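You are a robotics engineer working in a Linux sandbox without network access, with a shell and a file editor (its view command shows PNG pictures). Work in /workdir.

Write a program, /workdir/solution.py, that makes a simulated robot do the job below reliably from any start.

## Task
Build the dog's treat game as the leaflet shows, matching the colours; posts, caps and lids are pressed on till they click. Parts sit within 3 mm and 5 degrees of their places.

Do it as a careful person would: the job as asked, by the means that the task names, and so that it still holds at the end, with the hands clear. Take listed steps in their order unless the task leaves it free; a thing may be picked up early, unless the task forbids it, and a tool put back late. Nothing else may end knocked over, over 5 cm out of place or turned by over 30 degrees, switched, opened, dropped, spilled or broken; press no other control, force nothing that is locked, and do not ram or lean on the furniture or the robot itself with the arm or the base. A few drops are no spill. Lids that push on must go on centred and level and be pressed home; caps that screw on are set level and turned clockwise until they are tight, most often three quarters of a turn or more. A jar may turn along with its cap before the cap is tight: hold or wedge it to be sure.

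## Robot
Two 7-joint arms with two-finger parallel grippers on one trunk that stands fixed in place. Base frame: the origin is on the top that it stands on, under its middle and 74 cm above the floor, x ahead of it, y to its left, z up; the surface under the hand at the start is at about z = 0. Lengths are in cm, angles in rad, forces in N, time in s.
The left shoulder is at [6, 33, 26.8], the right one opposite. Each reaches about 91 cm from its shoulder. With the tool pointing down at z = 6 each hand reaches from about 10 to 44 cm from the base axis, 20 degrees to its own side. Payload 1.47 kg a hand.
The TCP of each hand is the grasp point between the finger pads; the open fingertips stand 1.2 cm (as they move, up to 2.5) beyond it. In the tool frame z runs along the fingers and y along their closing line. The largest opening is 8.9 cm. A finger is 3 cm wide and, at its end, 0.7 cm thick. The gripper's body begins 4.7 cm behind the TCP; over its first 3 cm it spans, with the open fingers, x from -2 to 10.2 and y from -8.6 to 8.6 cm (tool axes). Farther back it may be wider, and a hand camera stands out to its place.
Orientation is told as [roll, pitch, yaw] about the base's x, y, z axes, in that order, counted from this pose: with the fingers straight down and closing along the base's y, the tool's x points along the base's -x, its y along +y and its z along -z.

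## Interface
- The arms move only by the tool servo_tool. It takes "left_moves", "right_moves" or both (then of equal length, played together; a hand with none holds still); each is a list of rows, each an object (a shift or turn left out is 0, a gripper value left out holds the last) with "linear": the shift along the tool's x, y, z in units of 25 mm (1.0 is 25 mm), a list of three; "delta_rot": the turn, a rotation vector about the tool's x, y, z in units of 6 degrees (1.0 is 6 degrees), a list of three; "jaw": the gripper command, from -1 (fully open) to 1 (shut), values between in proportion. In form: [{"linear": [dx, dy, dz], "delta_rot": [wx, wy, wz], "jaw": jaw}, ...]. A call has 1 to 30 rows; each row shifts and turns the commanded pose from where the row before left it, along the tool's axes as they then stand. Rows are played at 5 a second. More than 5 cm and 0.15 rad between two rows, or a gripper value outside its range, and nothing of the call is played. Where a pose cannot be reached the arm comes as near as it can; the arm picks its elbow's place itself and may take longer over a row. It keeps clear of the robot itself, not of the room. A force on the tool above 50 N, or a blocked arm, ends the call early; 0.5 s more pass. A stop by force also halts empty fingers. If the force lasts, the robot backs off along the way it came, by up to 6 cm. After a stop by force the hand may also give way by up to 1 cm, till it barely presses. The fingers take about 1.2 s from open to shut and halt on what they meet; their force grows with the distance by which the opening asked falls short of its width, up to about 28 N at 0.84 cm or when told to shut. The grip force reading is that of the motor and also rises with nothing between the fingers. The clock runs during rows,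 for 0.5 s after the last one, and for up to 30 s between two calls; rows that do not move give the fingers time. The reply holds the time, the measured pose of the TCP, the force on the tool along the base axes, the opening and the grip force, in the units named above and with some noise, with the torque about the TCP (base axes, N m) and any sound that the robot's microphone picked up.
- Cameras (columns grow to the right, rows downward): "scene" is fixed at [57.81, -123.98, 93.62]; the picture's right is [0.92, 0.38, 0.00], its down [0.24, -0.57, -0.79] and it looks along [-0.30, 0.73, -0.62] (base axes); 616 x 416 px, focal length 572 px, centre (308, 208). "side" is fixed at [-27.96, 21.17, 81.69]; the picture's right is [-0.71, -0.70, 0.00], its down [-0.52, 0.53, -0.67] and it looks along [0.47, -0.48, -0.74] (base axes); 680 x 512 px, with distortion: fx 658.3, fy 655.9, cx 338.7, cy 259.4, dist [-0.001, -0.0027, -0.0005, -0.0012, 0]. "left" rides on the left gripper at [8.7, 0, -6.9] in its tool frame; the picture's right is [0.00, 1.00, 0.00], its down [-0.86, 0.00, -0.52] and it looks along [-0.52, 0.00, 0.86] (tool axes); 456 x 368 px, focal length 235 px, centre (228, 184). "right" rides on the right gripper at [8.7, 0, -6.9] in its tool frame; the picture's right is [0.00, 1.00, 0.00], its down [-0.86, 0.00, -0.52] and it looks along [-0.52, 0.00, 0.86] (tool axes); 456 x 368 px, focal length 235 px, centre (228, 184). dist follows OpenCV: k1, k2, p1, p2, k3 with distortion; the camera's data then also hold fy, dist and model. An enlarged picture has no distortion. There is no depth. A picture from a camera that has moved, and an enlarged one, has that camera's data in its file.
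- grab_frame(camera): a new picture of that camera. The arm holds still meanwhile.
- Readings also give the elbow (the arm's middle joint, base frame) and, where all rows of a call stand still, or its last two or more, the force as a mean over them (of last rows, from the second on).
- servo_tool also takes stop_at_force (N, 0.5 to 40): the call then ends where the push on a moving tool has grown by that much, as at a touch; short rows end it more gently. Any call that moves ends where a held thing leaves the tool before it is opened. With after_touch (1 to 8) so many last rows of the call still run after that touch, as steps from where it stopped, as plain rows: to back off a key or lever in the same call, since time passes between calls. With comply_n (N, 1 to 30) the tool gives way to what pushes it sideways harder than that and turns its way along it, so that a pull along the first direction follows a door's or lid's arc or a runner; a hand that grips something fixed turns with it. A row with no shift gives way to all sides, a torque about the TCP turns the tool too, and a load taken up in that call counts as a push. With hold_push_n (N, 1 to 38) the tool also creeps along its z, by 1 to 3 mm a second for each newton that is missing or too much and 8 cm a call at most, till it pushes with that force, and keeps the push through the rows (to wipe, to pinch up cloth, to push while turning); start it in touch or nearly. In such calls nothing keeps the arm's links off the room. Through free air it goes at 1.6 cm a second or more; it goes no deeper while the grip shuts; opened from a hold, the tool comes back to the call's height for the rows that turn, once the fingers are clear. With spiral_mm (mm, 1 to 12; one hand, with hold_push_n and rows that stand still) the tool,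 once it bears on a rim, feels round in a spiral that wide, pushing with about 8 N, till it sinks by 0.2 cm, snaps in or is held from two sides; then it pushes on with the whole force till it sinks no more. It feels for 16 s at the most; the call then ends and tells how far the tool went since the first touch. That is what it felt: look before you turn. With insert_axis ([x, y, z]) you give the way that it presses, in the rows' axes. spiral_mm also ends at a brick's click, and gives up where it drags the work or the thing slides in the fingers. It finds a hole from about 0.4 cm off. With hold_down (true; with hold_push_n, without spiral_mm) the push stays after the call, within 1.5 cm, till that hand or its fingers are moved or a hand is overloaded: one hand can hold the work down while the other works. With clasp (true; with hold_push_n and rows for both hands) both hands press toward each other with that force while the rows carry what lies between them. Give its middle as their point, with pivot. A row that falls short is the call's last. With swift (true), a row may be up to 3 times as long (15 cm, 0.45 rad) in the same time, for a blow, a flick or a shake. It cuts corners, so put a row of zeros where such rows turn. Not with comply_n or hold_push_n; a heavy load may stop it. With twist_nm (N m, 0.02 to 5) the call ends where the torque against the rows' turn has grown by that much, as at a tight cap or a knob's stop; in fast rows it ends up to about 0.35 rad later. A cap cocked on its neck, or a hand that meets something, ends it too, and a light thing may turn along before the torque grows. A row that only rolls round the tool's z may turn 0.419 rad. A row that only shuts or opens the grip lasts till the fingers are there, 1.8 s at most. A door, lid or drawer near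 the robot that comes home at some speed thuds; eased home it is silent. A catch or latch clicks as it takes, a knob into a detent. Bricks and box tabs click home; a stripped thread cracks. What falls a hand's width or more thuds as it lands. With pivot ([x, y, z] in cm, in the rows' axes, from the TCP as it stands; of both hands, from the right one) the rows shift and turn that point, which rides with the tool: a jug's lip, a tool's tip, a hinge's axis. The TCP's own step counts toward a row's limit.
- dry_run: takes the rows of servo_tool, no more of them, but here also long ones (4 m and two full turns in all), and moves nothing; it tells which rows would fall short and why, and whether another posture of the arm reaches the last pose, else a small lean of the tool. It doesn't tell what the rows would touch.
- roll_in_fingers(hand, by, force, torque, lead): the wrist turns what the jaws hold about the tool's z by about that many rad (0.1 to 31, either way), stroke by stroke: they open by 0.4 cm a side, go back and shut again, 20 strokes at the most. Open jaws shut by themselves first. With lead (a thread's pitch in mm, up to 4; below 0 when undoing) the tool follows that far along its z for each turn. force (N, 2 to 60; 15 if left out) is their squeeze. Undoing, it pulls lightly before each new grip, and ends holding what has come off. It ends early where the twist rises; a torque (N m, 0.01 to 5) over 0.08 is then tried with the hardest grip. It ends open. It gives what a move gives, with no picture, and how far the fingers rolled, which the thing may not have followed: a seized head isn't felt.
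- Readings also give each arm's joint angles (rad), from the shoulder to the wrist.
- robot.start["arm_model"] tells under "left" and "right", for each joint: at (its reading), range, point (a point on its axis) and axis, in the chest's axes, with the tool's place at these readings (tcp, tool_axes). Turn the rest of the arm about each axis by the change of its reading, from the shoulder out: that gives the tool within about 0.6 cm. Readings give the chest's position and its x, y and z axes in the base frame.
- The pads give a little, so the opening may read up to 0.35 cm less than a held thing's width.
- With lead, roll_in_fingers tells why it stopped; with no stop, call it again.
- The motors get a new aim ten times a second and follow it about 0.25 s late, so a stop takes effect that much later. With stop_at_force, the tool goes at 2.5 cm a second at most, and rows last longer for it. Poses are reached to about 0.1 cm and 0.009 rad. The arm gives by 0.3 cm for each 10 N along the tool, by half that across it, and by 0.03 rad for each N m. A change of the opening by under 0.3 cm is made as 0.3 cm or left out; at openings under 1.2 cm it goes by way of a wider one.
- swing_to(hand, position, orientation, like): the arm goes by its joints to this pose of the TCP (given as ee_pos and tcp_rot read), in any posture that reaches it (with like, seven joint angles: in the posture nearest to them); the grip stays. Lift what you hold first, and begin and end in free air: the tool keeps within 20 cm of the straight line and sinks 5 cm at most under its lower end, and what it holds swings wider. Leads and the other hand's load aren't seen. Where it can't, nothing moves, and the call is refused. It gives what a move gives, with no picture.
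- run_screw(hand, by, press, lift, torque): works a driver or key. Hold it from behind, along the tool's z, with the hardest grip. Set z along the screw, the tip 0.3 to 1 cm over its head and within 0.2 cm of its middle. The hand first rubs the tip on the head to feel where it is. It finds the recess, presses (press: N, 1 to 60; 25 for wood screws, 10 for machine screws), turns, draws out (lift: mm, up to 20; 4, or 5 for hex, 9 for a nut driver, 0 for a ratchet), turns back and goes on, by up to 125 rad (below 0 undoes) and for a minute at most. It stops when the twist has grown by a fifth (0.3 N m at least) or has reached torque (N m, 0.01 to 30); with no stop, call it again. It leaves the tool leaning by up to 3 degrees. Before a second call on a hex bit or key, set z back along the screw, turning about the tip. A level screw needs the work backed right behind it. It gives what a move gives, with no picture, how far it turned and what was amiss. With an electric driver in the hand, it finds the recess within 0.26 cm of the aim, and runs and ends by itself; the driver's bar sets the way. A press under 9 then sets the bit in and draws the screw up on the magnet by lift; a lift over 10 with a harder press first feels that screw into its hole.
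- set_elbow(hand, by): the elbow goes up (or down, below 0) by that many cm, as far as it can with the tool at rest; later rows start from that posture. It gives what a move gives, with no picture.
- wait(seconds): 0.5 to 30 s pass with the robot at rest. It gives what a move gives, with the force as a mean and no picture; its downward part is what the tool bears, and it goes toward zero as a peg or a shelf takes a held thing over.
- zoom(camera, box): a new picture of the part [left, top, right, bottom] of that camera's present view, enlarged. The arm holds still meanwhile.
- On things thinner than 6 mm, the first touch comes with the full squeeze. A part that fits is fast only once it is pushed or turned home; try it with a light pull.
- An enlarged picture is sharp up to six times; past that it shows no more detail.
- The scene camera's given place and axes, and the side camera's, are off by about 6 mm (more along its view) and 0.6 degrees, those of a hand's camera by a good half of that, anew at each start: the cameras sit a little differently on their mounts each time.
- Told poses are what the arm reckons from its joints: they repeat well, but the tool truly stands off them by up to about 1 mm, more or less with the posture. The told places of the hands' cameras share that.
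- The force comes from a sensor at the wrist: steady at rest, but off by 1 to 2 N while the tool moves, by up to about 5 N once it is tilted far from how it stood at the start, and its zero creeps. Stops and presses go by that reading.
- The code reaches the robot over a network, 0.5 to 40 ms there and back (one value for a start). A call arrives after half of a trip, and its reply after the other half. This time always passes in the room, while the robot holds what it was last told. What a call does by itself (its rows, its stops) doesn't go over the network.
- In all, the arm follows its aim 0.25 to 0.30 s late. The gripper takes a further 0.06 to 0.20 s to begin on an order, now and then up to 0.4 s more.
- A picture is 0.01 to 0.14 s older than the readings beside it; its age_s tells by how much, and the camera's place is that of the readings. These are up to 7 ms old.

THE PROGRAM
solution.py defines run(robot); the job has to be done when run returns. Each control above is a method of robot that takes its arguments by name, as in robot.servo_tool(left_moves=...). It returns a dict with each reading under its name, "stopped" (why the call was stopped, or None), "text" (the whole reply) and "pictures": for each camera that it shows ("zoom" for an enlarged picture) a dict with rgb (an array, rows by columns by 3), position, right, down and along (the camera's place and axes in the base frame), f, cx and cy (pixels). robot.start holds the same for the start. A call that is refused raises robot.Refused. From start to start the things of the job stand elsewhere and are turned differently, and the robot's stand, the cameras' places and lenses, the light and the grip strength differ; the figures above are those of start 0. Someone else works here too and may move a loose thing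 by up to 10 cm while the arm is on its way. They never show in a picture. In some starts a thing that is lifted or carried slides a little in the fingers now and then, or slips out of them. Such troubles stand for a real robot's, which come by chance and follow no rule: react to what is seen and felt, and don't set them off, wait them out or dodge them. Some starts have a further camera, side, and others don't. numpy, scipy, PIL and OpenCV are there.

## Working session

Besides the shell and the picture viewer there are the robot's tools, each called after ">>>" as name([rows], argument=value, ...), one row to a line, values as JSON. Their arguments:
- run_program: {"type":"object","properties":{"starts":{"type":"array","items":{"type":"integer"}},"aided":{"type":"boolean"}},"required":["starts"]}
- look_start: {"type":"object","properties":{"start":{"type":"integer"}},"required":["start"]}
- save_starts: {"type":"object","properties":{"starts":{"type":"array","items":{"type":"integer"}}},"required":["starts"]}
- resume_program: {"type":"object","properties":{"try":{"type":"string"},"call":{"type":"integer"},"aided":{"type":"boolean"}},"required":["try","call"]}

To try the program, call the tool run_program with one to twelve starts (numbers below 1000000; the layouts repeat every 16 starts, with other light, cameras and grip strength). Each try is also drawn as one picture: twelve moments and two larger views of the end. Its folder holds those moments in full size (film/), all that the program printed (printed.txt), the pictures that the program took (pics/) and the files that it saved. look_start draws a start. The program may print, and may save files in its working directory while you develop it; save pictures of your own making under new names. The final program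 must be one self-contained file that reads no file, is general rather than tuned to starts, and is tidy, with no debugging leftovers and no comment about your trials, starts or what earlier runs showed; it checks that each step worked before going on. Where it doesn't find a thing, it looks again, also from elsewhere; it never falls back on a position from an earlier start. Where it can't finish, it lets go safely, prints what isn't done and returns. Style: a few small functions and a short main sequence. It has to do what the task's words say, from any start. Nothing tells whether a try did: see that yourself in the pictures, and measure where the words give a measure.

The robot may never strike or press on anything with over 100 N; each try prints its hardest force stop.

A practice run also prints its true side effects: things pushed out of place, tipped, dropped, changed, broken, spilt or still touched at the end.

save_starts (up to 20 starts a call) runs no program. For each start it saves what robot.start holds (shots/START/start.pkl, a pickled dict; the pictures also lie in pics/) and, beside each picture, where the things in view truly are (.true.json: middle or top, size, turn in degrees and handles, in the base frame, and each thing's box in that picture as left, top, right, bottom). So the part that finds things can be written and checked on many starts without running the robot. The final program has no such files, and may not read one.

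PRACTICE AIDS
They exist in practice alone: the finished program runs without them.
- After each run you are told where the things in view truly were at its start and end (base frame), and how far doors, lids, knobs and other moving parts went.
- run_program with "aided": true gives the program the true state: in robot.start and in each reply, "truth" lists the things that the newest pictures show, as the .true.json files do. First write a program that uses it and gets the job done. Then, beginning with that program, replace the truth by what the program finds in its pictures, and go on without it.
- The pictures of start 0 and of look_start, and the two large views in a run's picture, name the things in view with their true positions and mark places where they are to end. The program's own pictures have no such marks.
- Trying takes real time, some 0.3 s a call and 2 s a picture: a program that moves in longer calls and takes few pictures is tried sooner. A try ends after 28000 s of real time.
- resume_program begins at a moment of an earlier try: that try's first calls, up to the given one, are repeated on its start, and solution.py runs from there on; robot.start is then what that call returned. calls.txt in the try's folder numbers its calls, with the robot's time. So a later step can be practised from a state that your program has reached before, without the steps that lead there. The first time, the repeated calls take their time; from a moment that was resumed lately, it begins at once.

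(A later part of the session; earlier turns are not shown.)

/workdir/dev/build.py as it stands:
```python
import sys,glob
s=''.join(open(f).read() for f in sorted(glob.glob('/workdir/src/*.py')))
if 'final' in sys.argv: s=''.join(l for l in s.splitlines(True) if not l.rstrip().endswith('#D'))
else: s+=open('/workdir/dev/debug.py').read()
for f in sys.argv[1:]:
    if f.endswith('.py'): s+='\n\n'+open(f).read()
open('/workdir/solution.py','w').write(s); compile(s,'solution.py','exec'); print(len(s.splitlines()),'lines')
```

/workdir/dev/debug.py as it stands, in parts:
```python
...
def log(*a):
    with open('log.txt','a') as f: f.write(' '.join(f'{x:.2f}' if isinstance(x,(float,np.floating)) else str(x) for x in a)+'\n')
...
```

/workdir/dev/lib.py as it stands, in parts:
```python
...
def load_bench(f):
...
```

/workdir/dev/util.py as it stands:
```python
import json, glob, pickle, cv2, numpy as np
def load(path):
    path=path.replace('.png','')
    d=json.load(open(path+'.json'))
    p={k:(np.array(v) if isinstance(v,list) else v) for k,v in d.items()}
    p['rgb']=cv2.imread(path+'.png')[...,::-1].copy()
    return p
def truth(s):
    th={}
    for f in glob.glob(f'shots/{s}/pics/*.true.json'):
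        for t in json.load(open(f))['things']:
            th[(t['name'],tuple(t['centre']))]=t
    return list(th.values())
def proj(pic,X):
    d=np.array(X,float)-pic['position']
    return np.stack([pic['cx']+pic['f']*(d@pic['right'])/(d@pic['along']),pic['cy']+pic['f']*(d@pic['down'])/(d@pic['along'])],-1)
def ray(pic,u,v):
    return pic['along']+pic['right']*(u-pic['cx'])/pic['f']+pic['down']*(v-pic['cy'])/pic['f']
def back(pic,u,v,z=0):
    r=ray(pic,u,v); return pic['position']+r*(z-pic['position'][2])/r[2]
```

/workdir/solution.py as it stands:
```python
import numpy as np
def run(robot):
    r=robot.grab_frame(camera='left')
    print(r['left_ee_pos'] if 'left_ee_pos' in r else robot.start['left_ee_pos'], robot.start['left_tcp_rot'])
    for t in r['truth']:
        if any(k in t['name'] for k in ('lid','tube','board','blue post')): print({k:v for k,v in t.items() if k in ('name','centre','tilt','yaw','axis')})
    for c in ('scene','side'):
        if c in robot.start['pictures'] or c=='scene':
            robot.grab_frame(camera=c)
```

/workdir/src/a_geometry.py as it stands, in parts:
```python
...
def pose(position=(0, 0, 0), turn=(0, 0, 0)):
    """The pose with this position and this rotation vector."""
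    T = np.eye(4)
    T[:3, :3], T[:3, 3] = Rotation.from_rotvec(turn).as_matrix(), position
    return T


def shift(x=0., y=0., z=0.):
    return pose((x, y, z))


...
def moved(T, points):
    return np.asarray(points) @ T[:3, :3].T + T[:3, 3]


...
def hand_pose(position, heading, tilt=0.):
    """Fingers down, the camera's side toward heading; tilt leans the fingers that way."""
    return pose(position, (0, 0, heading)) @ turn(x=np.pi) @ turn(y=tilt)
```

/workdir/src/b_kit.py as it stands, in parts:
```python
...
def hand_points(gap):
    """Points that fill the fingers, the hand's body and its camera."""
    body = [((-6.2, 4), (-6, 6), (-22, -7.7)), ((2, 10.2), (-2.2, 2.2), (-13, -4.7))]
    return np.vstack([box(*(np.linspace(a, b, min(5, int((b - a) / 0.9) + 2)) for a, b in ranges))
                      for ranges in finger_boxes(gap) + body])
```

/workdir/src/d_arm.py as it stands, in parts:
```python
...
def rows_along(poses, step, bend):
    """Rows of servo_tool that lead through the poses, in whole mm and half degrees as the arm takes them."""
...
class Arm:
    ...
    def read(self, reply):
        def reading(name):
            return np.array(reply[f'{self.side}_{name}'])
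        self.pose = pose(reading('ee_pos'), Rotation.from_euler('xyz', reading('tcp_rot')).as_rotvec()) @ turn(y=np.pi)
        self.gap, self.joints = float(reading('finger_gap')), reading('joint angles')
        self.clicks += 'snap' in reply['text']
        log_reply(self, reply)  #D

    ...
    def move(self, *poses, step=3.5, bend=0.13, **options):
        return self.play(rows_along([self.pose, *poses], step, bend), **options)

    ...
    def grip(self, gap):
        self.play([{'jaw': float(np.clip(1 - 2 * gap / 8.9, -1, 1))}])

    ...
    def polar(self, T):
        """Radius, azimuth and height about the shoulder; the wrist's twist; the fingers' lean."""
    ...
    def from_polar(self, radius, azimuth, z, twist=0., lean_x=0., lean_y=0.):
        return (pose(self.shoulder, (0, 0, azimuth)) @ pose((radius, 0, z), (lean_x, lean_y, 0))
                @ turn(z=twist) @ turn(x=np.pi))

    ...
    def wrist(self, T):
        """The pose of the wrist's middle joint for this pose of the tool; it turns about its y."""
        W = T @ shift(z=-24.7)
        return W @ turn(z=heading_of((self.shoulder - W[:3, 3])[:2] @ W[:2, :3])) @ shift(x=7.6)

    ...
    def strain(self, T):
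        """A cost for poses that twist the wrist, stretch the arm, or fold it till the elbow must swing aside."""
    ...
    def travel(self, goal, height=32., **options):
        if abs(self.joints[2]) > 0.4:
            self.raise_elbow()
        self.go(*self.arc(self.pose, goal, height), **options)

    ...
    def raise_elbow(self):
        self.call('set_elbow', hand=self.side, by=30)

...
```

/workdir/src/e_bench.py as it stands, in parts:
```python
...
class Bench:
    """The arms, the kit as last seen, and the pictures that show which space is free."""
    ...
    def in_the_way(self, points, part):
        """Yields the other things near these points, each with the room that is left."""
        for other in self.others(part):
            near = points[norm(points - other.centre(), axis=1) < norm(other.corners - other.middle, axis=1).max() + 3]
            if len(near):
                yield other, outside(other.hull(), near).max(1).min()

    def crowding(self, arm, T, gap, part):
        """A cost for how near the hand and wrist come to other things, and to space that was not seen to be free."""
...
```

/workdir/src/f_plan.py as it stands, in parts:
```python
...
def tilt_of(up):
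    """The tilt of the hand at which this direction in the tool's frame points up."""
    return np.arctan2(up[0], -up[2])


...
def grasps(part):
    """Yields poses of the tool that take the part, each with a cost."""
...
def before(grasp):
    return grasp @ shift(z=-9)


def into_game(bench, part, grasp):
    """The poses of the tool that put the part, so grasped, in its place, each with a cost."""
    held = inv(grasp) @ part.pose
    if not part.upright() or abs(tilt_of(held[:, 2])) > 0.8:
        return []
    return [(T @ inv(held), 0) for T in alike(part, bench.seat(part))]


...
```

```bash
cd /workdir && sed -i "s/\[x for x in L\[i+1:i+7\] if x.startswith('lowered')\]\[0\]/([x for x in L[i+1:i+7] if x.startswith('lowered')]+['-'])[0]/" dev/t13.py && python3 dev/t13.py runs/020_start5{8,0,4} runs/020_start6{0,1,2}; grep -B12 -A3 "TROUBLE 3" runs/020_start55/log.txt | grep -v search | cut -c1-170
```

```text
start58 69 share 0.89 z 1.48 found 72 inl 67 [-0.   -0.12  2.63] 0.71  0.  ] [-0.55  0.96 -9.49] [0.21 0.15 0.12]
start58 74 share 0.95 z 1.47 found 53 inl 30 [ 0.02 -0.12  2.62] 0.71  0.  ] [-0.41  0.34 -8.18] [0.24 0.09 0.11]
start58 83 share 0.92 z 1.47 found 72 inl 66 [ 0.13 -0.13  2.64] 71 0.  ] [ 0.66  0.61 -7.73] [-0.11 -0.   -0.04]
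start50 72 share 0.91 z 1.47 found 72 inl 72 [-0.01 -0.13  2.64] 0.  ] [ -1.22  -0.15 -10.03] [ 0.25 -0.04 -0.17]
start50 77 share 0.9 z 1.49 found 72 inl 72 [ 0.   -0.17  2.64] 0.  ] [ -0.4    0.26 -10.  ] [-0.21  0.03  0.06]
start50 82 share 0.95 z 1.52 found 72 inl 71 [ 0.03 -0.11  2.64] 71 0.  ] [-0.23 -0.34 -6.97] [-0.19 -0.11  0.12]
start54 63 share 0.94 z 1.52 found 72 inl 64 [-0.   -0.12  2.63] 1  0.  ] [-0.91  0.78 -9.75] [-0.02  0.12  0.18]
start54 68 share 0.89 z 1.52 found 72 inl 64 [ 0.   -0.14  2.63] 1  0.  ] [-0.23  0.67 -8.84] [-0.02  0.19  0.  ]
start54 73 share 0.94 z 1.54 found 72 inl 68 [ 0.06 -0.11  2.64] 71 0.  ] [ 0.14  0.15 -8.12] [-0.13  0.23  0.11]
start60 63 share 0.89 z 1.53 found 72 inl 70 [-0.02 -0.15  2.63] 1  0.  ] [ -1.01   0.29 -10.14] [0.15 0.22 0.  ]
start60 68 share 0.92 z 1.45 found 50 inl 32 [ 0.06 -0.11  2.6 ] 1  0.  ] [-0.34 -0.   -7.84] [ 0.08  0.06 -0.22]
start60 73 share 0.94 z 1.47 found 50 inl 23 [ 0.08 -0.11  2.68] 71 0.  ] [-0.91  0.85 -8.15] [ 0.63 -0.13 -0.12]
start61 66 share 0.88 z 1.49 found 72 inl 63 [ 0.   -0.11  2.63] 1  0.  ] [-0.4   1.16 -9.66] [ 0.31 -0.08  0.06]
start61 71 share 0.95 z 1.47 found 72 inl 69 [-0.   -0.14  2.63] 1  0.  ] [-0.06  0.03 -8.7 ] [-0.17 -0.06 -0.18]
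start61 76 share 0.88 z 1.52 found 59 inl 47 [ 0.02 -0.12  2.63] 1  0.  ] [ 0.1   0.77 -8.  ] [ 0.2  -0.25 -0.09]
start62 63 share 0.9 z 1.48 found 72 inl 66 [ 0.   -0.12  2.63] 1  0.  ] [-0.82  0.37 -3.9 ] [ 0.24  0.28 -0.11]
start62 65 share 0.9 z 1.48 found 72 inl 57 [-0.   -0.12  2.63] 1  0.  ] [-0.6   0.82 -9.75] [-0.08  0.11 -0.06]
start62 73 share 0.94 z 1.49 found 55 inl 21 [-0.05 -0.14  2.68] 1  0.  ] [ 0.3   0.07 -8.53] [-0.19  0.01 -0.33]
start62 78 share 0.98 z 1.47 found 72 inl 62 [ 0.08 -0.13  2.62] 71 0.  ] [ 0.12  0.62 -7.97] [ 0.12  0.23 -0.08]
no reach right 37.06 [47.86 -0.66  6.15  0.    0.   -0.6 ] [12.7   0.18  8.06 -1.74 -0.59  0.1 ] False
no reach right 43.59 [47.71 -0.66  6.08  0.    0.   -0.75] [12.72  0.2   7.99 -1.75 -0.74  0.13] False
plan green cup right 50.01 True [48.92 -0.65  6.16  1.04 -0.45  0.26] [12.68  0.18  8.07  1.41 -0.51  0.08]
find green cup 0.90 [ 44.51 -62.96   2.25]
orient green cup [0. 0. 0. 0.]
fit#86 t=940.8 green cup 0.89 [ 44.33 -63.04   2.13] 2.87
plan green cup right 39.99 True [48.92 -0.65  6.    1.23 -0.49  0.18] [12.68  0.18  8.07  1.41 -0.51  0.08]
last look 0.85 0.07
carry 33
fit#87 t=960.6 green cup 0.82 [ 18.52 -31.47  16.19] 60.25 [ 2.54 -0.01  5.61][  8.47 -31.82 -29.59] [ 2.48 -0.02  5.65][  8.06 -29.14 -29.33]
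fit#88 t=960.6 board 0.88 [ 24.99 -23.16   1.52] -104.63
TROUBLE 3 t=964.1 green cup stopped in row 3 (right hand): the force on the tool changed by as much as was asked; the commanded pose now lies on the row's line, as far al
carry 33
set down [-0.05  0.03  0.09] [-0.18  0.54 -0.3   1.88 -0.38  1.08 -0.81]
fit#89 t=993.8 board 0.93 [ 24.83 -23.16   1.42] -104.27
```

```bash
cd /workdir && grep -A40 "TROUBLE 3" runs/020_start55/log.txt | grep -v search | cut -c1-170; grep -E "^t=(95[5-9]|96[0-9]|106[0-9]|107[0-9])\." runs/020_start55/moves.txt | cut -c1-190; ls runs/020_start55/film; grep -E " 96[0-6]\.[0-9] s" runs/020_start55/calls.txt
```

```text
TROUBLE 3 t=964.1 green cup stopped in row 3 (right hand): the force on the tool changed by as much as was asked; the commanded pose now lies on the row's line, as far al
carry 33
set down [-0.05  0.03  0.09] [-0.18  0.54 -0.3   1.88 -0.38  1.08 -0.81]
fit#89 t=993.8 board 0.93 [ 24.83 -23.16   1.42] -104.27
orient green cup [0. 0. 0. 0.]
fit#90 t=1011.3 green cup 0.96 [ 44.59 -62.95   2.37] -5.49 [ 44.52 -62.88   0.07][ 1.63  1.92 -5.52]
error green cup [ 25.8  -31.86  -1.92] [ 0.03  0.21 -6.25]
===== green cup
plan green cup right 51.23 True [48.12 -0.66  6.15  0.04  0.02 -0.6 ] [12.57  0.18  7.95 -1.74 -0.59  0.1 ]
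find green cup 1.00 [ 44.54 -62.87   2.27]
orient green cup [0. 0. 0. 0.]
fit#91 t=1021.4 green cup 1.00 [ 44.56 -62.88   2.16] -24.32
no reach right 41.24 [48.07 -0.66  6.02  0.24  0.14 -0.58] [12.57  0.18  7.95 -1.74 -0.59  0.1 ] False
plan green cup right 47.50 True [47.93 -0.66  5.95  0.24  0.18 -0.73] [12.6   0.2   7.88 -1.76 -0.74  0.13]
last look 1.00 0.14
carry 23.96
fit#92 t=1044.9 green cup 0.97 [ 18.36 -31.35  15.65] -89.08 [-3.79 -0.03  5.16][ 0.1  46.04  0.39] [-3.52  0.    5.05][ 0.06 42.94  0.17]
fit#93 t=1044.9 board 0.95 [ 24.94 -23.12   1.45] -104.26
over [-0.71  0.71  0.  ] [ 1.83 -2.57  4.42] [-4.79 -4.64  0.42]
dipped [-0.71  0.71  0.  ] [ 1.46 -1.84 -5.04] [-4.3  -4.48 -0.08]
righted [-0.71  0.71  0.  ] [-0.35  0.4  -4.23] [-0.25 -0.46 -0.44]
lowered [-0.71  0.71  0.  ] [ 0.28  0.65 -9.28] [0.26 0.09 0.04]
fit#94 t=1060.1 board 0.94 [ 24.95 -23.12   1.47] -104.13
fit#95 t=1060.1 green cup 0.98 [ 18.5  -31.3    3.99] -89.12
error green cup [-0.12 -0.03 -0.17] [-0.01  0.25  0.01]
fit#96 t=1071.8 board 0.92 [ 24.82 -23.12   1.43] -104.23
fit#97 t=1082.9 board 0.93 [ 24.87 -23.12   1.51] -104.18
fit#98 t=1082.9 red cap 0.95 [ 31.07 -14.81  12.7 ] 75.74
error red cap [-0.02  0.   -0.02] [-0.94  0.14 -0.08]
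fit#99 t=1082.9 yellow cap 0.94 [ 28.75 -24.12  12.75] 75.50
error yellow cap [-0.01 -0.03  0.03] [-0.72  0.27 -0.32]
fit#100 t=1082.9 blue cap 0.94 [ 26.39 -33.39  12.72] -13.68
error blue cap [0.01 0.03 0.01] [-1.01 -1.17  0.49]
fit#101 t=1082.9 orange lid 0.96 [ 29.93 -19.43  13.87] 16.00
t=959.5 right p=[18.56, -30.79, 20.05] F=[-0.3, -0.3, -0.6] gap=1.88 q=[0.476, -1.136, 0.325, 2.909, -0.131, 1.632, -0.997] el=[-16.48, -42.7, 43.69]  []
t=960.6 right p=[18.54, -30.81, 20.03] F=[0.0, -0.5, -0.2] gap=1.88 q=[0.476, -1.136, 0.325, 2.911, -0.131, 1.632, -0.997] el=[-16.52, -42.79, 43.71]  []
t=963.0 right p=[18.9, -30.24, 10.96] F=[-2.0, -0.7, 2.4] gap=1.88 q=[0.419, -0.738, 0.499, 3.014, -0.086, 1.292, -0.853] el=[-9.91, -37.31, 51.62]  []
t=964.1 right p=[18.95, -30.17, 10.87] F=[-2.8, 0.0, 3.5] gap=1.88 q=[0.424, -0.745, 0.497, 3.019, -0.084, 1.286, -0.85] el=[-10.03, -37.5, 51.49] stopped in row 3 (right hand): the force on
t=966.1 right p=[18.9, -30.2, 10.92] F=[-2.9, 1.7, 4.1] gap=1.88 q=[0.419, -0.735, 0.497, 3.014, -0.086, 1.29, -0.852] el=[-9.8, -37.3, 51.6]  []
t=969.1 right p=[19.01, -30.29, 30.89] F=[0.0, -0.3, -0.6] gap=1.88 q=[0.382, -0.927, 0.337, 2.541, -0.23, 1.906, -1.11] el=[-13.6, -39.01, 48.41]  []
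t=1060.1 right p=[18.47, -27.11, 15.22] F=[-0.1, -0.5, 0.0] gap=3.05 q=[0.316, -0.703, 0.803, 2.834, -0.037, 1.475, 2.398] el=[-10.6, -34.41, 51.5]  []
t=1061.8 right p=[18.48, -27.15, 26.04] F=[-0.1, -0.4, -0.1] gap=3.05 q=[0.323, -0.874, 0.646, 2.632, -0.145, 1.792, 2.21] el=[-13.8, -36.3, 48.8]  []
t=1063.1 right p=[18.52, -27.12, 26.0] F=[-0.1, -0.8, -0.2] gap=3.05 q=[0.792, -0.698, 0.276, 2.615, -0.283, 1.868, 2.517] el=[-5.48, -42.59, 52.51]  []
t=1064.5 right p=[18.51, -27.12, 26.0] F=[-0.1, -0.7, -0.3] gap=0.0 q=[0.789, -0.698, 0.278, 2.615, -0.281, 1.866, 2.515] el=[-5.61, -42.6, 52.49]  []
t=1070.7 right p=[36.76, -16.98, 36.11] F=[0.8, -0.4, 0.1] gap=0.0 q=[1.299, -0.522, -0.602, 2.037, -0.272, 1.585, 0.291] el=[6.01, -44.29, 54.39]  []
t=1071.8 right p=[36.75, -16.99, 36.1] F=[0.9, -0.3, 0.1] gap=0.0 q=[1.299, -0.522, -0.6, 2.037, -0.272, 1.585, 0.291] el=[5.9, -44.3, 54.39]  []
t=1073.7 right p=[36.75, -16.96, 36.04] F=[0.6, -0.3, 0.1] gap=0.0 q=[0.66, -0.408, -0.138, 2.049, -0.052, 1.536, 0.058] el=[1.02, -37.79, 55.81]  []
t=1076.2 right p=[40.63, -30.82, 35.9] F=[0.8, -0.2, -0.1] gap=0.0 q=[0.457, -0.443, -0.36, 2.061, -0.038, 1.524, 0.068] el=[-0.49, -38.21, 55.42]  []
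t=1077.4 right p=[40.63, -30.79, 35.91] F=[0.7, -0.3, 0.0] gap=0.0 q=[0.457, -0.443, -0.358, 2.061, -0.038, 1.524, 0.068] el=[-0.49, -38.21, 55.42]  []
00_0s.png
01_36s.png
02_72s.png
03_128s.png
04_183s.png
05_253s.png
06_357s.png
07_494s.png
08_643s.png
09_803s.png
10_940s.png
11_1090s.png
647 960.6 s wait
648 960.7 s grab_frame
649 960.8 s zoom
650 960.9 s zoom
651 963.0 s servo_tool
652 964.1 s servo_tool
653 966.1 s wait
```

```bash
cd /workdir && cat dev/x4.py; cut -c1-260 runs/019_start7/printed.txt | head -40; grep -E " 87[3-9]\.[0-9] s| 88[0-9]\.[0-9] s" runs/020_start55/calls.txt; ls runs/020_start55/*.pkl
```

```text
def run(robot):
    b=Bench(robot); L,R=b.arms
    for a in b.arms: a.move(shift(z=10)@a.pose); a.grip(2)
    L.travel(L.from_polar(28,0.25,45),42)
    R.travel(R.from_polar(35,-0.5,30),42); R.raise_elbow()
    def dry(poses):
        t=robot.dry_run(right_moves=rows_along([R.pose,*poses],100,3))['text']
        return 'ok' if 'every row is in reach' in t else t[:420].replace('\n',' ')
    for r in (10.5,12.4,14):
      for tilt,tw in ((0,0),(0,-1.5),(0,2.2),(0.3,-1.5),(0.45,-1.5),(0.6,-1.5),(0.75,-1.5),(0.75,-1.8),(-0.52,1.7),(0.75,1.5)):
        T=hand_pose(R.from_polar(r,0.2,8)[:3,3],0.2+tw,tilt)
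        log(r,tilt,tw,dry(R.arc(R.pose,T,30)))
    R.travel(R.from_polar(25,0.2,30),30)
    for like in ([0.2,-0.6,0,2.4,3.0,-1.0,0],[0.2,-0.6,0,2.4,-3.0,-1.0,0]):
      for tw in (-1.5,1.5,2.5):
        try:
            T=R.from_polar(16,0.2,30,tw)
            R.call('swing_to',hand='right',position=T[:3,3].tolist(),orientation=[0,0,float(wrap(0.2+tw+np.pi))],like=like[:6]+[float(wrap(-tw+np.pi))])
            log('swung',like[4],tw,R.joints,R.polar(R.pose),_L['t'])
            for r in (10.5,12.4,14): log('  ',r,dry([R.from_polar(r,0.2,30,tw),R.from_polar(r,0.2,8,tw)]))
        except Trouble as t: log('refused',like[4],tw,t)
581 873.6 s wait
582 873.6 s grab_frame
583 873.8 s zoom
584 875.1 s servo_tool
585 876.4 s set_elbow
586 877.5 s dry_run
587 877.5 s dry_run
588 878.7 s dry_run
589 879.9 s servo_tool
590 886.5 s servo_tool
591 887.5 s servo_tool
592 888.6 s wait
593 888.7 s grab_frame
594 888.9 s zoom
595 889.1 s dry_run
596 889.1 s dry_run
runs/020_start55/trouble1.pkl
runs/020_start55/trouble2.pkl
runs/020_start55/trouble3.pkl
```

```bash
cd /workdir && cut -c1-330 runs/019_start7/log.txt | head -60
```

```text
10.50 0 0 right hand would fall short: row 10 (row 10: the arm would meet the robot's body; short by 15.1 cm and 0.0 rad; no clear posture reaches the last pose from here; it does with the tool turned by [-0.209, 0.14, 0.0] rad about the base axes)
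10.50 0 -1.50 right hand would fall short: row 10 (row 10: the arm would meet the robot's body; short by 19.2 cm and 0.0 rad; no clear posture reaches the last pose from here)
10.50 0 2.20 right hand would fall short: row 10 (row 10: the arm would meet the robot's body; short by 17.6 cm and 0.0 rad; no clear posture reaches the last pose from here)
10.50 0.30 -1.50 right hand would fall short: row 10 (row 10: the arm would meet the robot's body; short by 19.8 cm and 0.0 rad; no clear posture reaches the last pose from here)
10.50 0.45 -1.50 right hand would fall short: row 10 (row 10: the arm would meet the robot's body; short by 20.4 cm and 0.0 rad; no clear posture reaches the last pose from here)
10.50 0.60 -1.50 right hand would fall short: row 10 (row 10: the arm would meet the robot's body; short by 20.6 cm and 0.0 rad; no clear posture reaches the last pose from here)
10.50 0.75 -1.50 right hand would fall short: row 10 (row 10: the arm would meet the robot's body; short by 19.7 cm and 0.0 rad; no clear posture reaches the last pose from here)
10.50 0.75 -1.80 right hand would fall short: row 10 (row 10: the arm would meet the robot's body; short by 10.5 cm and 0.0 rad; no clear posture reaches the last pose from here)
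10.50 -0.52 1.70 right hand would fall short: row 10 (row 10: the arm would meet the robot's body; short by 20.4 cm and 0.0 rad; no clear posture reaches the last pose from here)
10.50 0.75 1.50 right hand would fall short: row 10 (row 10: the arm would meet the robot's body; short by 21.2 cm and 0.0 rad; no clear posture reaches the last pose from here)
12.40 0 0 right hand would fall short: row 10 (row 10: the arm would meet the robot's body; short by 6.6 cm and 0.0 rad; no clear posture reaches the last pose from here; it does with the tool turned by [-0.209, 0.14, 0.0] rad about the base axes)
12.40 0 -1.50 right hand would fall short: row 10 (row 10: the arm would meet the robot's body; short by 17.6 cm and 0.0 rad; no clear posture reaches the last pose from here; it does with the tool turned by [-0.227, 0.122, 0.0] rad about the base axes)
12.40 0 2.20 right hand would fall short: row 10 (row 10: the arm would meet the robot's body; short by 12.1 cm and 0.0 rad; another posture of the arm reaches the last pose)
12.40 0.30 -1.50 right hand would fall short: row 10 (row 10: the arm would meet the robot's body; short by 16.4 cm and 0.0 rad; no clear posture reaches the last pose from here; it does with the tool turned by [-0.227, 0.122, -0.052] rad about the base axes)
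12.40 0.45 -1.50 right hand would fall short: row 10 (row 10: the arm would meet the robot's body; short by 16.5 cm and 0.0 rad; no clear posture reaches the last pose from here; it does with the tool turned by [-0.227, 0.105, -0.087] rad about the base axes)
12.40 0.60 -1.50 right hand would fall short: row 10 (row 10: the arm would meet the robot's body; short by 16.0 cm and 0.0 rad; no clear posture reaches the last pose from here; it does with the tool turned by [-0.227, 0.105, -0.105] rad about the base axes)
12.40 0.75 -1.50 right hand would fall short: row 10 (row 10: the arm would meet the robot's body; short by 10.2 cm and 0.0 rad; no clear posture reaches the last pose from here; it does with the tool turned by [-0.244, -0.07, 0.0] rad about the base axes)
12.40 0.75 -1.80 ok
12.40 -0.52 1.70 right hand would fall short: row 10 (row 10: the arm would meet the robot's body; short by 18.7 cm and 0.0 rad; no clear posture reaches the last pose from here; it does with the tool turned by [-0.07, 0.209, -0.14] rad about the base axes)
12.40 0.75 1.50 right hand would fall short: row 10 (row 10: the arm would meet the robot's body; short by 10.5 cm and 0.0 rad; no clear posture reaches the last pose from here; it does with the tool turned by [-0.017, 0.192, 0.175] rad about the base axes)
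14 0 0 right hand would fall short: row 10 (row 10: joint 2, 4 at its end (1 is at the shoulder); short by 2.1 cm and 0.0 rad; another posture of the arm reaches the last pose)
14 0 -1.50 right hand would fall short: row 10 (row 10: joint 2, 4 at its end (1 is at the shoulder); short by 2.1 cm and 0.0 rad; another posture of the arm reaches the last pose)
14 0 2.20 right hand would fall short: row 10 (row 10: joint 2, 4 at its end (1 is at the shoulder); short by 2.0 cm and 0.0 rad; another posture of the arm reaches the last pose)
14 0.30 -1.50 ok
14 0.45 -1.50 ok
14 0.60 -1.50 ok
14 0.75 -1.50 ok
14 0.75 -1.80 ok
14 -0.52 1.70 ok
14 0.75 1.50 ok
swung 3.00 -1.50 [ 0.63 -0.61 -0.23  2.36  3.01 -1.37 -1.38] [15.98  0.2  30.   -1.5   0.   -0.  ] 34.50
   10.50 right hand would fall short: row 2 (row 2: the arm would meet the robot's body; short by 19.9 cm and 0.0 rad; no clear posture reaches the last pose from here)
   12.40 right hand would fall short: row 2 (row 2: the arm would meet the robot's body; short by 18.4 cm and 0.0 rad; no clear posture reaches the last pose from here; it does with the tool turned by [-0.07, 0.244, 0.0] rad about the base axes)
   14 ok
swung 3.00 1.50 [ 0.46 -0.58 -0.14  2.36  3.06 -1.37  1.8 ] [16.01  0.2  30.04  1.5  -0.    0.  ] 39.00
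   10.50 right hand would fall short: row 2 (row 2: the arm would meet the robot's body; short by 19.8 cm and 0.0 rad; no clear posture reaches the last pose from here)
   12.40 right hand would fall short: row 2 (row 2: the arm would meet the robot's body; short by 18.2 cm and 0.0 rad; no clear posture reaches the last pose from here; it does with the tool turned by [-0.035, 0.262, 0.0] rad about the base axes)
   14 ok
swung 3.00 2.50 [ 0.5  -0.59 -0.16  2.36  3.05 -1.37  0.83] [16.01  0.2  30.01  2.5   0.   -0.  ] 40.90
   10.50 right hand would fall short: row 2 (row 2: the arm would meet the robot's body; short by 18.2 cm and 0.0 rad; no clear posture reaches the last pose from here)
   12.40 right hand would fall short: row 2 (row 2: the arm would meet the robot's body; short by 14.0 cm and 0.0 rad; no clear posture reaches the last pose from here; it does with the tool turned by [-0.244, 0.105, 0.0] rad about the base axes)
   14 ok
refused -3.00 -1.50 it found no way there; nothing moved
refused -3.00 1.50 it found no way there; nothing moved
refused -3.00 2.50 it found no way there; nothing moved
```

```bash
cd /workdir && cat > dev/t14.py <<'EOF'
exec(open('/workdir/dev/lib.py').read())
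b,p,tr=load_bench('runs/020_start55/trouble3.pkl'); arm=b.arms[1]; arm.mishaps=[]
p.pose=pose((44.5,-63,0)); p.base=None
seen=set()
for T,c in grasps(p):
    held=inv(T)@p.pose; tilt=round(tilt_of(T[2]),2)
    if tilt in seen or abs(tilt)>0.8: continue
    seen.add(tilt); row=[]
    for R,_ in into_game(b,p,T):
        s=arm.strain(R)
        if s<np.inf:
            pts=np.vstack([moved(R,hand_points(2.86)),moved(arm.wrist(R),WRIST_POINTS)])
            room=min([r for o,r in b.in_the_way(pts,p) if o is not b.board]+[9])
            x,y,_=moved(R,(0,0,-8))
            row.append(f"{arm.polar(R)[3]:.2f}: s{s:.1f} c{b.crowding(arm,R,2.86,p):.0f} room{room:.1f} col{np.hypot(x-6,y+33):.1f}")
    print(tilt,*row,sep=' | ')
EOF
python3 dev/t14.py
```

```text
0.0
0.15
-0.15 | -0.38: s5.1 c117 room-0.7 col13.9 | -0.12: s4.8 c167 room-2.0 col14.0 | 0.14: s4.8 c191 room-1.7 col14.0 | 0.40: s5.1 c170 room-1.8 col13.9
0.3 | -1.98: s5.0 c42 room0.1 col13.9 | 2.00: s4.8 c73 room-0.4 col13.9 | 2.26: s3.5 c74 room-0.2 col14.5 | -2.24: s3.6 c112 room-0.5 col14.4
-0.3 | -1.14: s4.3 c72 room-0.4 col13.9 | -0.88: s2.6 c75 room-0.2 col14.5 | -0.63: s1.5 c158 room-1.2 col14.9 | -0.37: s0.7 c159 room-1.0 col15.2 | -0.12: s0.3 c176 room-1.8 col15.3 | 0.14: s0.3 c202 room-2.1 col15.3 | 0.39: s0.7 c243 room-1.9 col15.2 | 0.65: s1.6 c226 room-1.3 col14.9 | 0.90: s2.8 c109 room-0.4 col14.4 | 1.16: s4.5 c38 room0.1 col13.9
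0.45 | -1.99: s1.9 c43 room-0.0 col14.6 | 2.01: s1.7 c79 room-0.6 col14.7 | 2.27: s1.0 c111 room-0.5 col15.4 | -2.25: s1.0 c149 room-0.7 col15.4
-0.52 | -1.38: s2.2 c74 room-0.4 col14.0 | -1.12: s0.3 c84 room-0.9 col15.0 | -0.87: s0.2 c146 room-0.7 col15.9 | -0.61: s0.1 c166 room-1.1 col16.5 | -0.36: s0.0 c173 room-1.4 col17.0 | -0.11: s0.0 c215 room-2.0 col17.2 | 0.13: s0.0 c237 room-2.0 col17.2 | 0.38: s0.0 c331 room-1.9 col16.9 | 0.63: s0.1 c314 room-1.2 col16.5 | 0.89: s0.2 c191 room-1.1 col15.8 | 1.14: s0.3 c44 room-0.1 col14.9 | 1.40: s2.5 c2 room0.8 col13.9
0.6 | -2.01: s0.8 c45 room0.0 col15.4 | -1.75: s1.2 c1 room0.9 col14.2 | 1.77: s0.9 c74 room-0.4 col14.3 | 2.03: s0.8 c86 room-1.0 col15.4 | 2.28: s1.0 c149 room-0.6 col16.4 | 2.53: s1.3 c160 room-1.0 col17.1 | -2.51: s1.3 c189 room-1.0 col17.0 | -2.26: s1.0 c188 room-1.1 col16.3
0.75 | -2.02: s0.8 c79 room0.1 col16.1 | -1.76: s0.6 c1 room1.1 col14.8 | 1.78: s0.6 c74 room-0.4 col14.9 | 2.04: s0.8 c91 room-1.3 col16.2 | 2.29: s1.0 c156 room-1.0 col17.2 | 2.54: s1.3 c167 room-1.6 col18.1 | -2.52: s1.3 c273 room-1.7 col18.0 | -2.27: s1.0 c234 room-1.3 col17.2
```

```bash
cd /workdir && cat > dev/x4.py <<'EOF'
def run(robot):
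    import re
    b=Bench(robot); L,R=b.arms
    for a in b.arms: a.move(shift(z=10)@a.pose); a.grip(2)
    L.travel(L.from_polar(28,0.25,45),42)
    R.travel(R.from_polar(35,-0.5,30),42); R.raise_elbow()
    def dry(poses):
        t=robot.dry_run(right_moves=rows_along([R.pose,*poses],100,3))['text']
        if 'every row is in reach' in t: return 'ok'
        m=re.findall(r'row (\d+): (.*?)[;(].*?short by ([\d.]+) cm',t)
        return '+'.join(f"r{a}{'B' if 'body' in w else w[:12].replace(' ','')}{s}" for a,w,s in m[:2]) or t[:80]
    for gp in ([29.96,-0.45,5.86,1.07,0.66,-0.36],[47.71,-0.66,6.08,0,0,-0.75]):
      G=R.from_polar(*gp); R.travel(shift(z=8)@before(G),32); log('at',R.joints)
      for r in (12.0,12.6,13.2):
        for tilt in (0.6,0.75,0.9):
          out=[]
          for tw in (-1.62,-1.75,-1.88,-2.0):
            T=hand_pose(R.from_polar(r,0.19,8)[:3,3],0.19+tw,tilt); x,y,_=moved(T,(0,0,-8))
            out.append(f"{np.hypot(x-6,y+33):.1f} "+dry([G,*R.arc(G,T,30)])+'/'+dry([G,*R.arc(G,shift(z=12)@T,24),shift(z=8)@T,shift(z=4)@T,T]))
          log(r,tilt,' | '.join(out))
EOF
python3 dev/build.py dev/x4.py
```

```text
1367 lines
```

>>> run_program(starts=[55], aided=true)

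```text
start 55: the program ran to its end; ended at 41 s after 157 calls; force stops 0; side effects: none; picture: runs/023_start55/film.png
truly, at the start (base frame, cm): treat game board middle [24.6, -23.3, 1.4], turned -103.0 degrees; green cup middle [33.8, -45.8, 2.3], turned 106.0 degrees; green cup middle [22.3, -47.2, 2.3], turned 97.0 degrees; green cup middle [39.9, -58.5, 2.3], turned 108.0 degrees; treat tube middle [14.1, -49.5, 5.0], turned -105.0 degrees; treat tube middle [21.9, -62.7, 5.0], turned -78.0 degrees; red post middle [12.3, 11.4, 6.0], turned -73.0 degrees; red post cap middle [23.7, 15.0, 1.0], turned -122.0 degrees; yellow post middle [11.7, 2.5, 6.0], turned -120.0 degrees; yellow post cap middle [41.4, -5.9, 1.0], turned -70.0 degrees; blue post middle [21.4, -2.9, 6.0], turned -90.0 degrees; blue post cap middle [29.1, -0.6, 1.0], turned -88.0 degrees; orange lid middle [43.2, 2.1, 0.8], turned 85.0 degrees; orange lid middle [33.4, 10.6, 0.8], turned 118.0 degrees; leaflet middle [59.7, -24.2, 13.3], turned -93.0 degrees
truly, at the end (base frame, cm): treat game board middle [24.6, -23.3, 1.4], turned -103.0 degrees; green cup middle [33.8, -45.8, 2.3], turned 106.0 degrees; green cup middle [22.3, -47.2, 2.3], turned 97.0 degrees; green cup middle [39.9, -58.5, 2.3], turned 108.0 degrees; treat tube middle [14.1, -49.5, 5.0], turned -105.0 degrees; treat tube middle [21.9, -62.7, 5.0], turned -78.0 degrees; red post middle [12.3, 11.4, 6.0], turned -73.0 degrees; red post cap middle [23.7, 15.0, 1.0], turned -122.0 degrees; yellow post middle [11.7, 2.5, 6.0], turned -120.0 degrees; yellow post cap middle [41.4, -5.9, 1.0], turned -70.0 degrees; blue post middle [21.4, -2.9, 6.0], turned -90.0 degrees; blue post cap middle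 [29.1, -0.6, 1.0], turned -88.0 degrees; orange lid middle [43.2, 2.1, 0.8], turned 85.0 degrees; orange lid middle [33.4, 10.6, 0.8], turned 118.0 degrees; leaflet middle [59.7, -24.2, 13.3], turned -93.0 degrees
```

```bash
cd /workdir && cut -c1-250 runs/023_start55/log.txt
```

```text
at [-0.04 -1.28 -1.13  2.8  -0.36  1.07 -1.2 ]
12.00 0.60 13.0 r11B10.2/r12B2.1 | 13.6 r11B5.4/r14B3.0 | 14.0 r11B3.0/ok | 14.5 r11B1.0/ok
12.00 0.75 13.4 r11B9.8/r12B1.6 | 14.0 r11B4.4/r14B0.9 | 14.6 r11B0.8/ok | 15.1 ok/ok
12.00 0.90 13.8 r11B5.5/r13B1.7 | 14.5 r11B0.8/ok | 15.1 ok/ok | 15.7 ok/ok
12.60 0.60 13.6 r11B8.0/r13B3.0 | 14.1 r11B4.3/r14B2.0 | 14.6 r11B2.1/ok | 15.1 ok/ok
12.60 0.75 14.0 r11B6.3/r14B3.6 | 14.6 r11B3.2/ok | 15.2 ok/ok | 15.7 ok/ok
12.60 0.90 14.3 r11B5.4/r14B2.0 | 15.0 ok/ok | 15.7 ok/ok | 16.2 ok/ok
13.20 0.60 14.2 r11B5.4/r14B3.9 | 14.7 r11B3.2/ok | 15.2 r11B1.0/ok | 15.6 ok/ok
13.20 0.75 14.5 r11B5.2/r14B3.0 | 15.2 r11B1.9/ok | 15.7 ok/ok | 16.2 ok/ok
13.20 0.90 14.9 r11B4.4/ok | 15.6 ok/ok | 16.2 ok/ok | 16.8 ok/ok
at [-1.36 -0.63  0.89  2.76  1.51  0.29 -1.12]
12.00 0.60 13.0 r11B18.7/r10B1.2 | 13.6 r11B18.7/r10B1.2 | 14.0 r11B18.7/r10B1.2 | 14.5 r11B17.5/r10B1.0
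12.00 0.75 13.4 r11B19.9/r10B1.2 | 14.0 r11B18.7/r10B1.2 | 14.6 r11B18.6/r10B1.2 | 15.1 r11B17.3/r14B1.4
12.00 0.90 13.8 r11B19.7/r10B1.2 | 14.5 r11B19.8/r10B1.2 | 15.1 r11B18.4/r10B1.0 | 15.7 r11B17.3/ok
12.60 0.60 13.6 r11B17.6/r10B1.2 | 14.1 r11B17.6/r13B1.9 | 14.6 r11B16.5/r13B0.7 | 15.1 r11B3.3/r14B3.6
12.60 0.75 14.0 r11B18.7/r10B1.2 | 14.6 r11B17.6/r13B1.0 | 15.2 r11B16.6/r14B3.1 | 15.7 r11B2.1/r14B1.0
12.60 0.90 14.3 r11B18.6/r10B1.2 | 15.0 r11B17.6/r14B2.7 | 15.7 ok/ok | 16.2 ok/ok
13.20 0.60 14.2 r11B7.7/r13B3.9 | 14.7 r11B6.6/r13B1.9 | 15.2 r11B5.2/r13B0.9 | 15.6 r11B3.3/r14B3.0
13.20 0.75 14.5 r11B7.7/r13B3.8 | 15.2 r11B5.5/r13B1.0 | 15.7 r11B3.0/r14B2.6 | 16.2 r11B1.0/ok
13.20 0.90 14.9 r11B6.2/r13B1.9 | 15.6 r11B2.7/r14B2.0 | 16.2 ok/ok | 16.8 ok/ok
```

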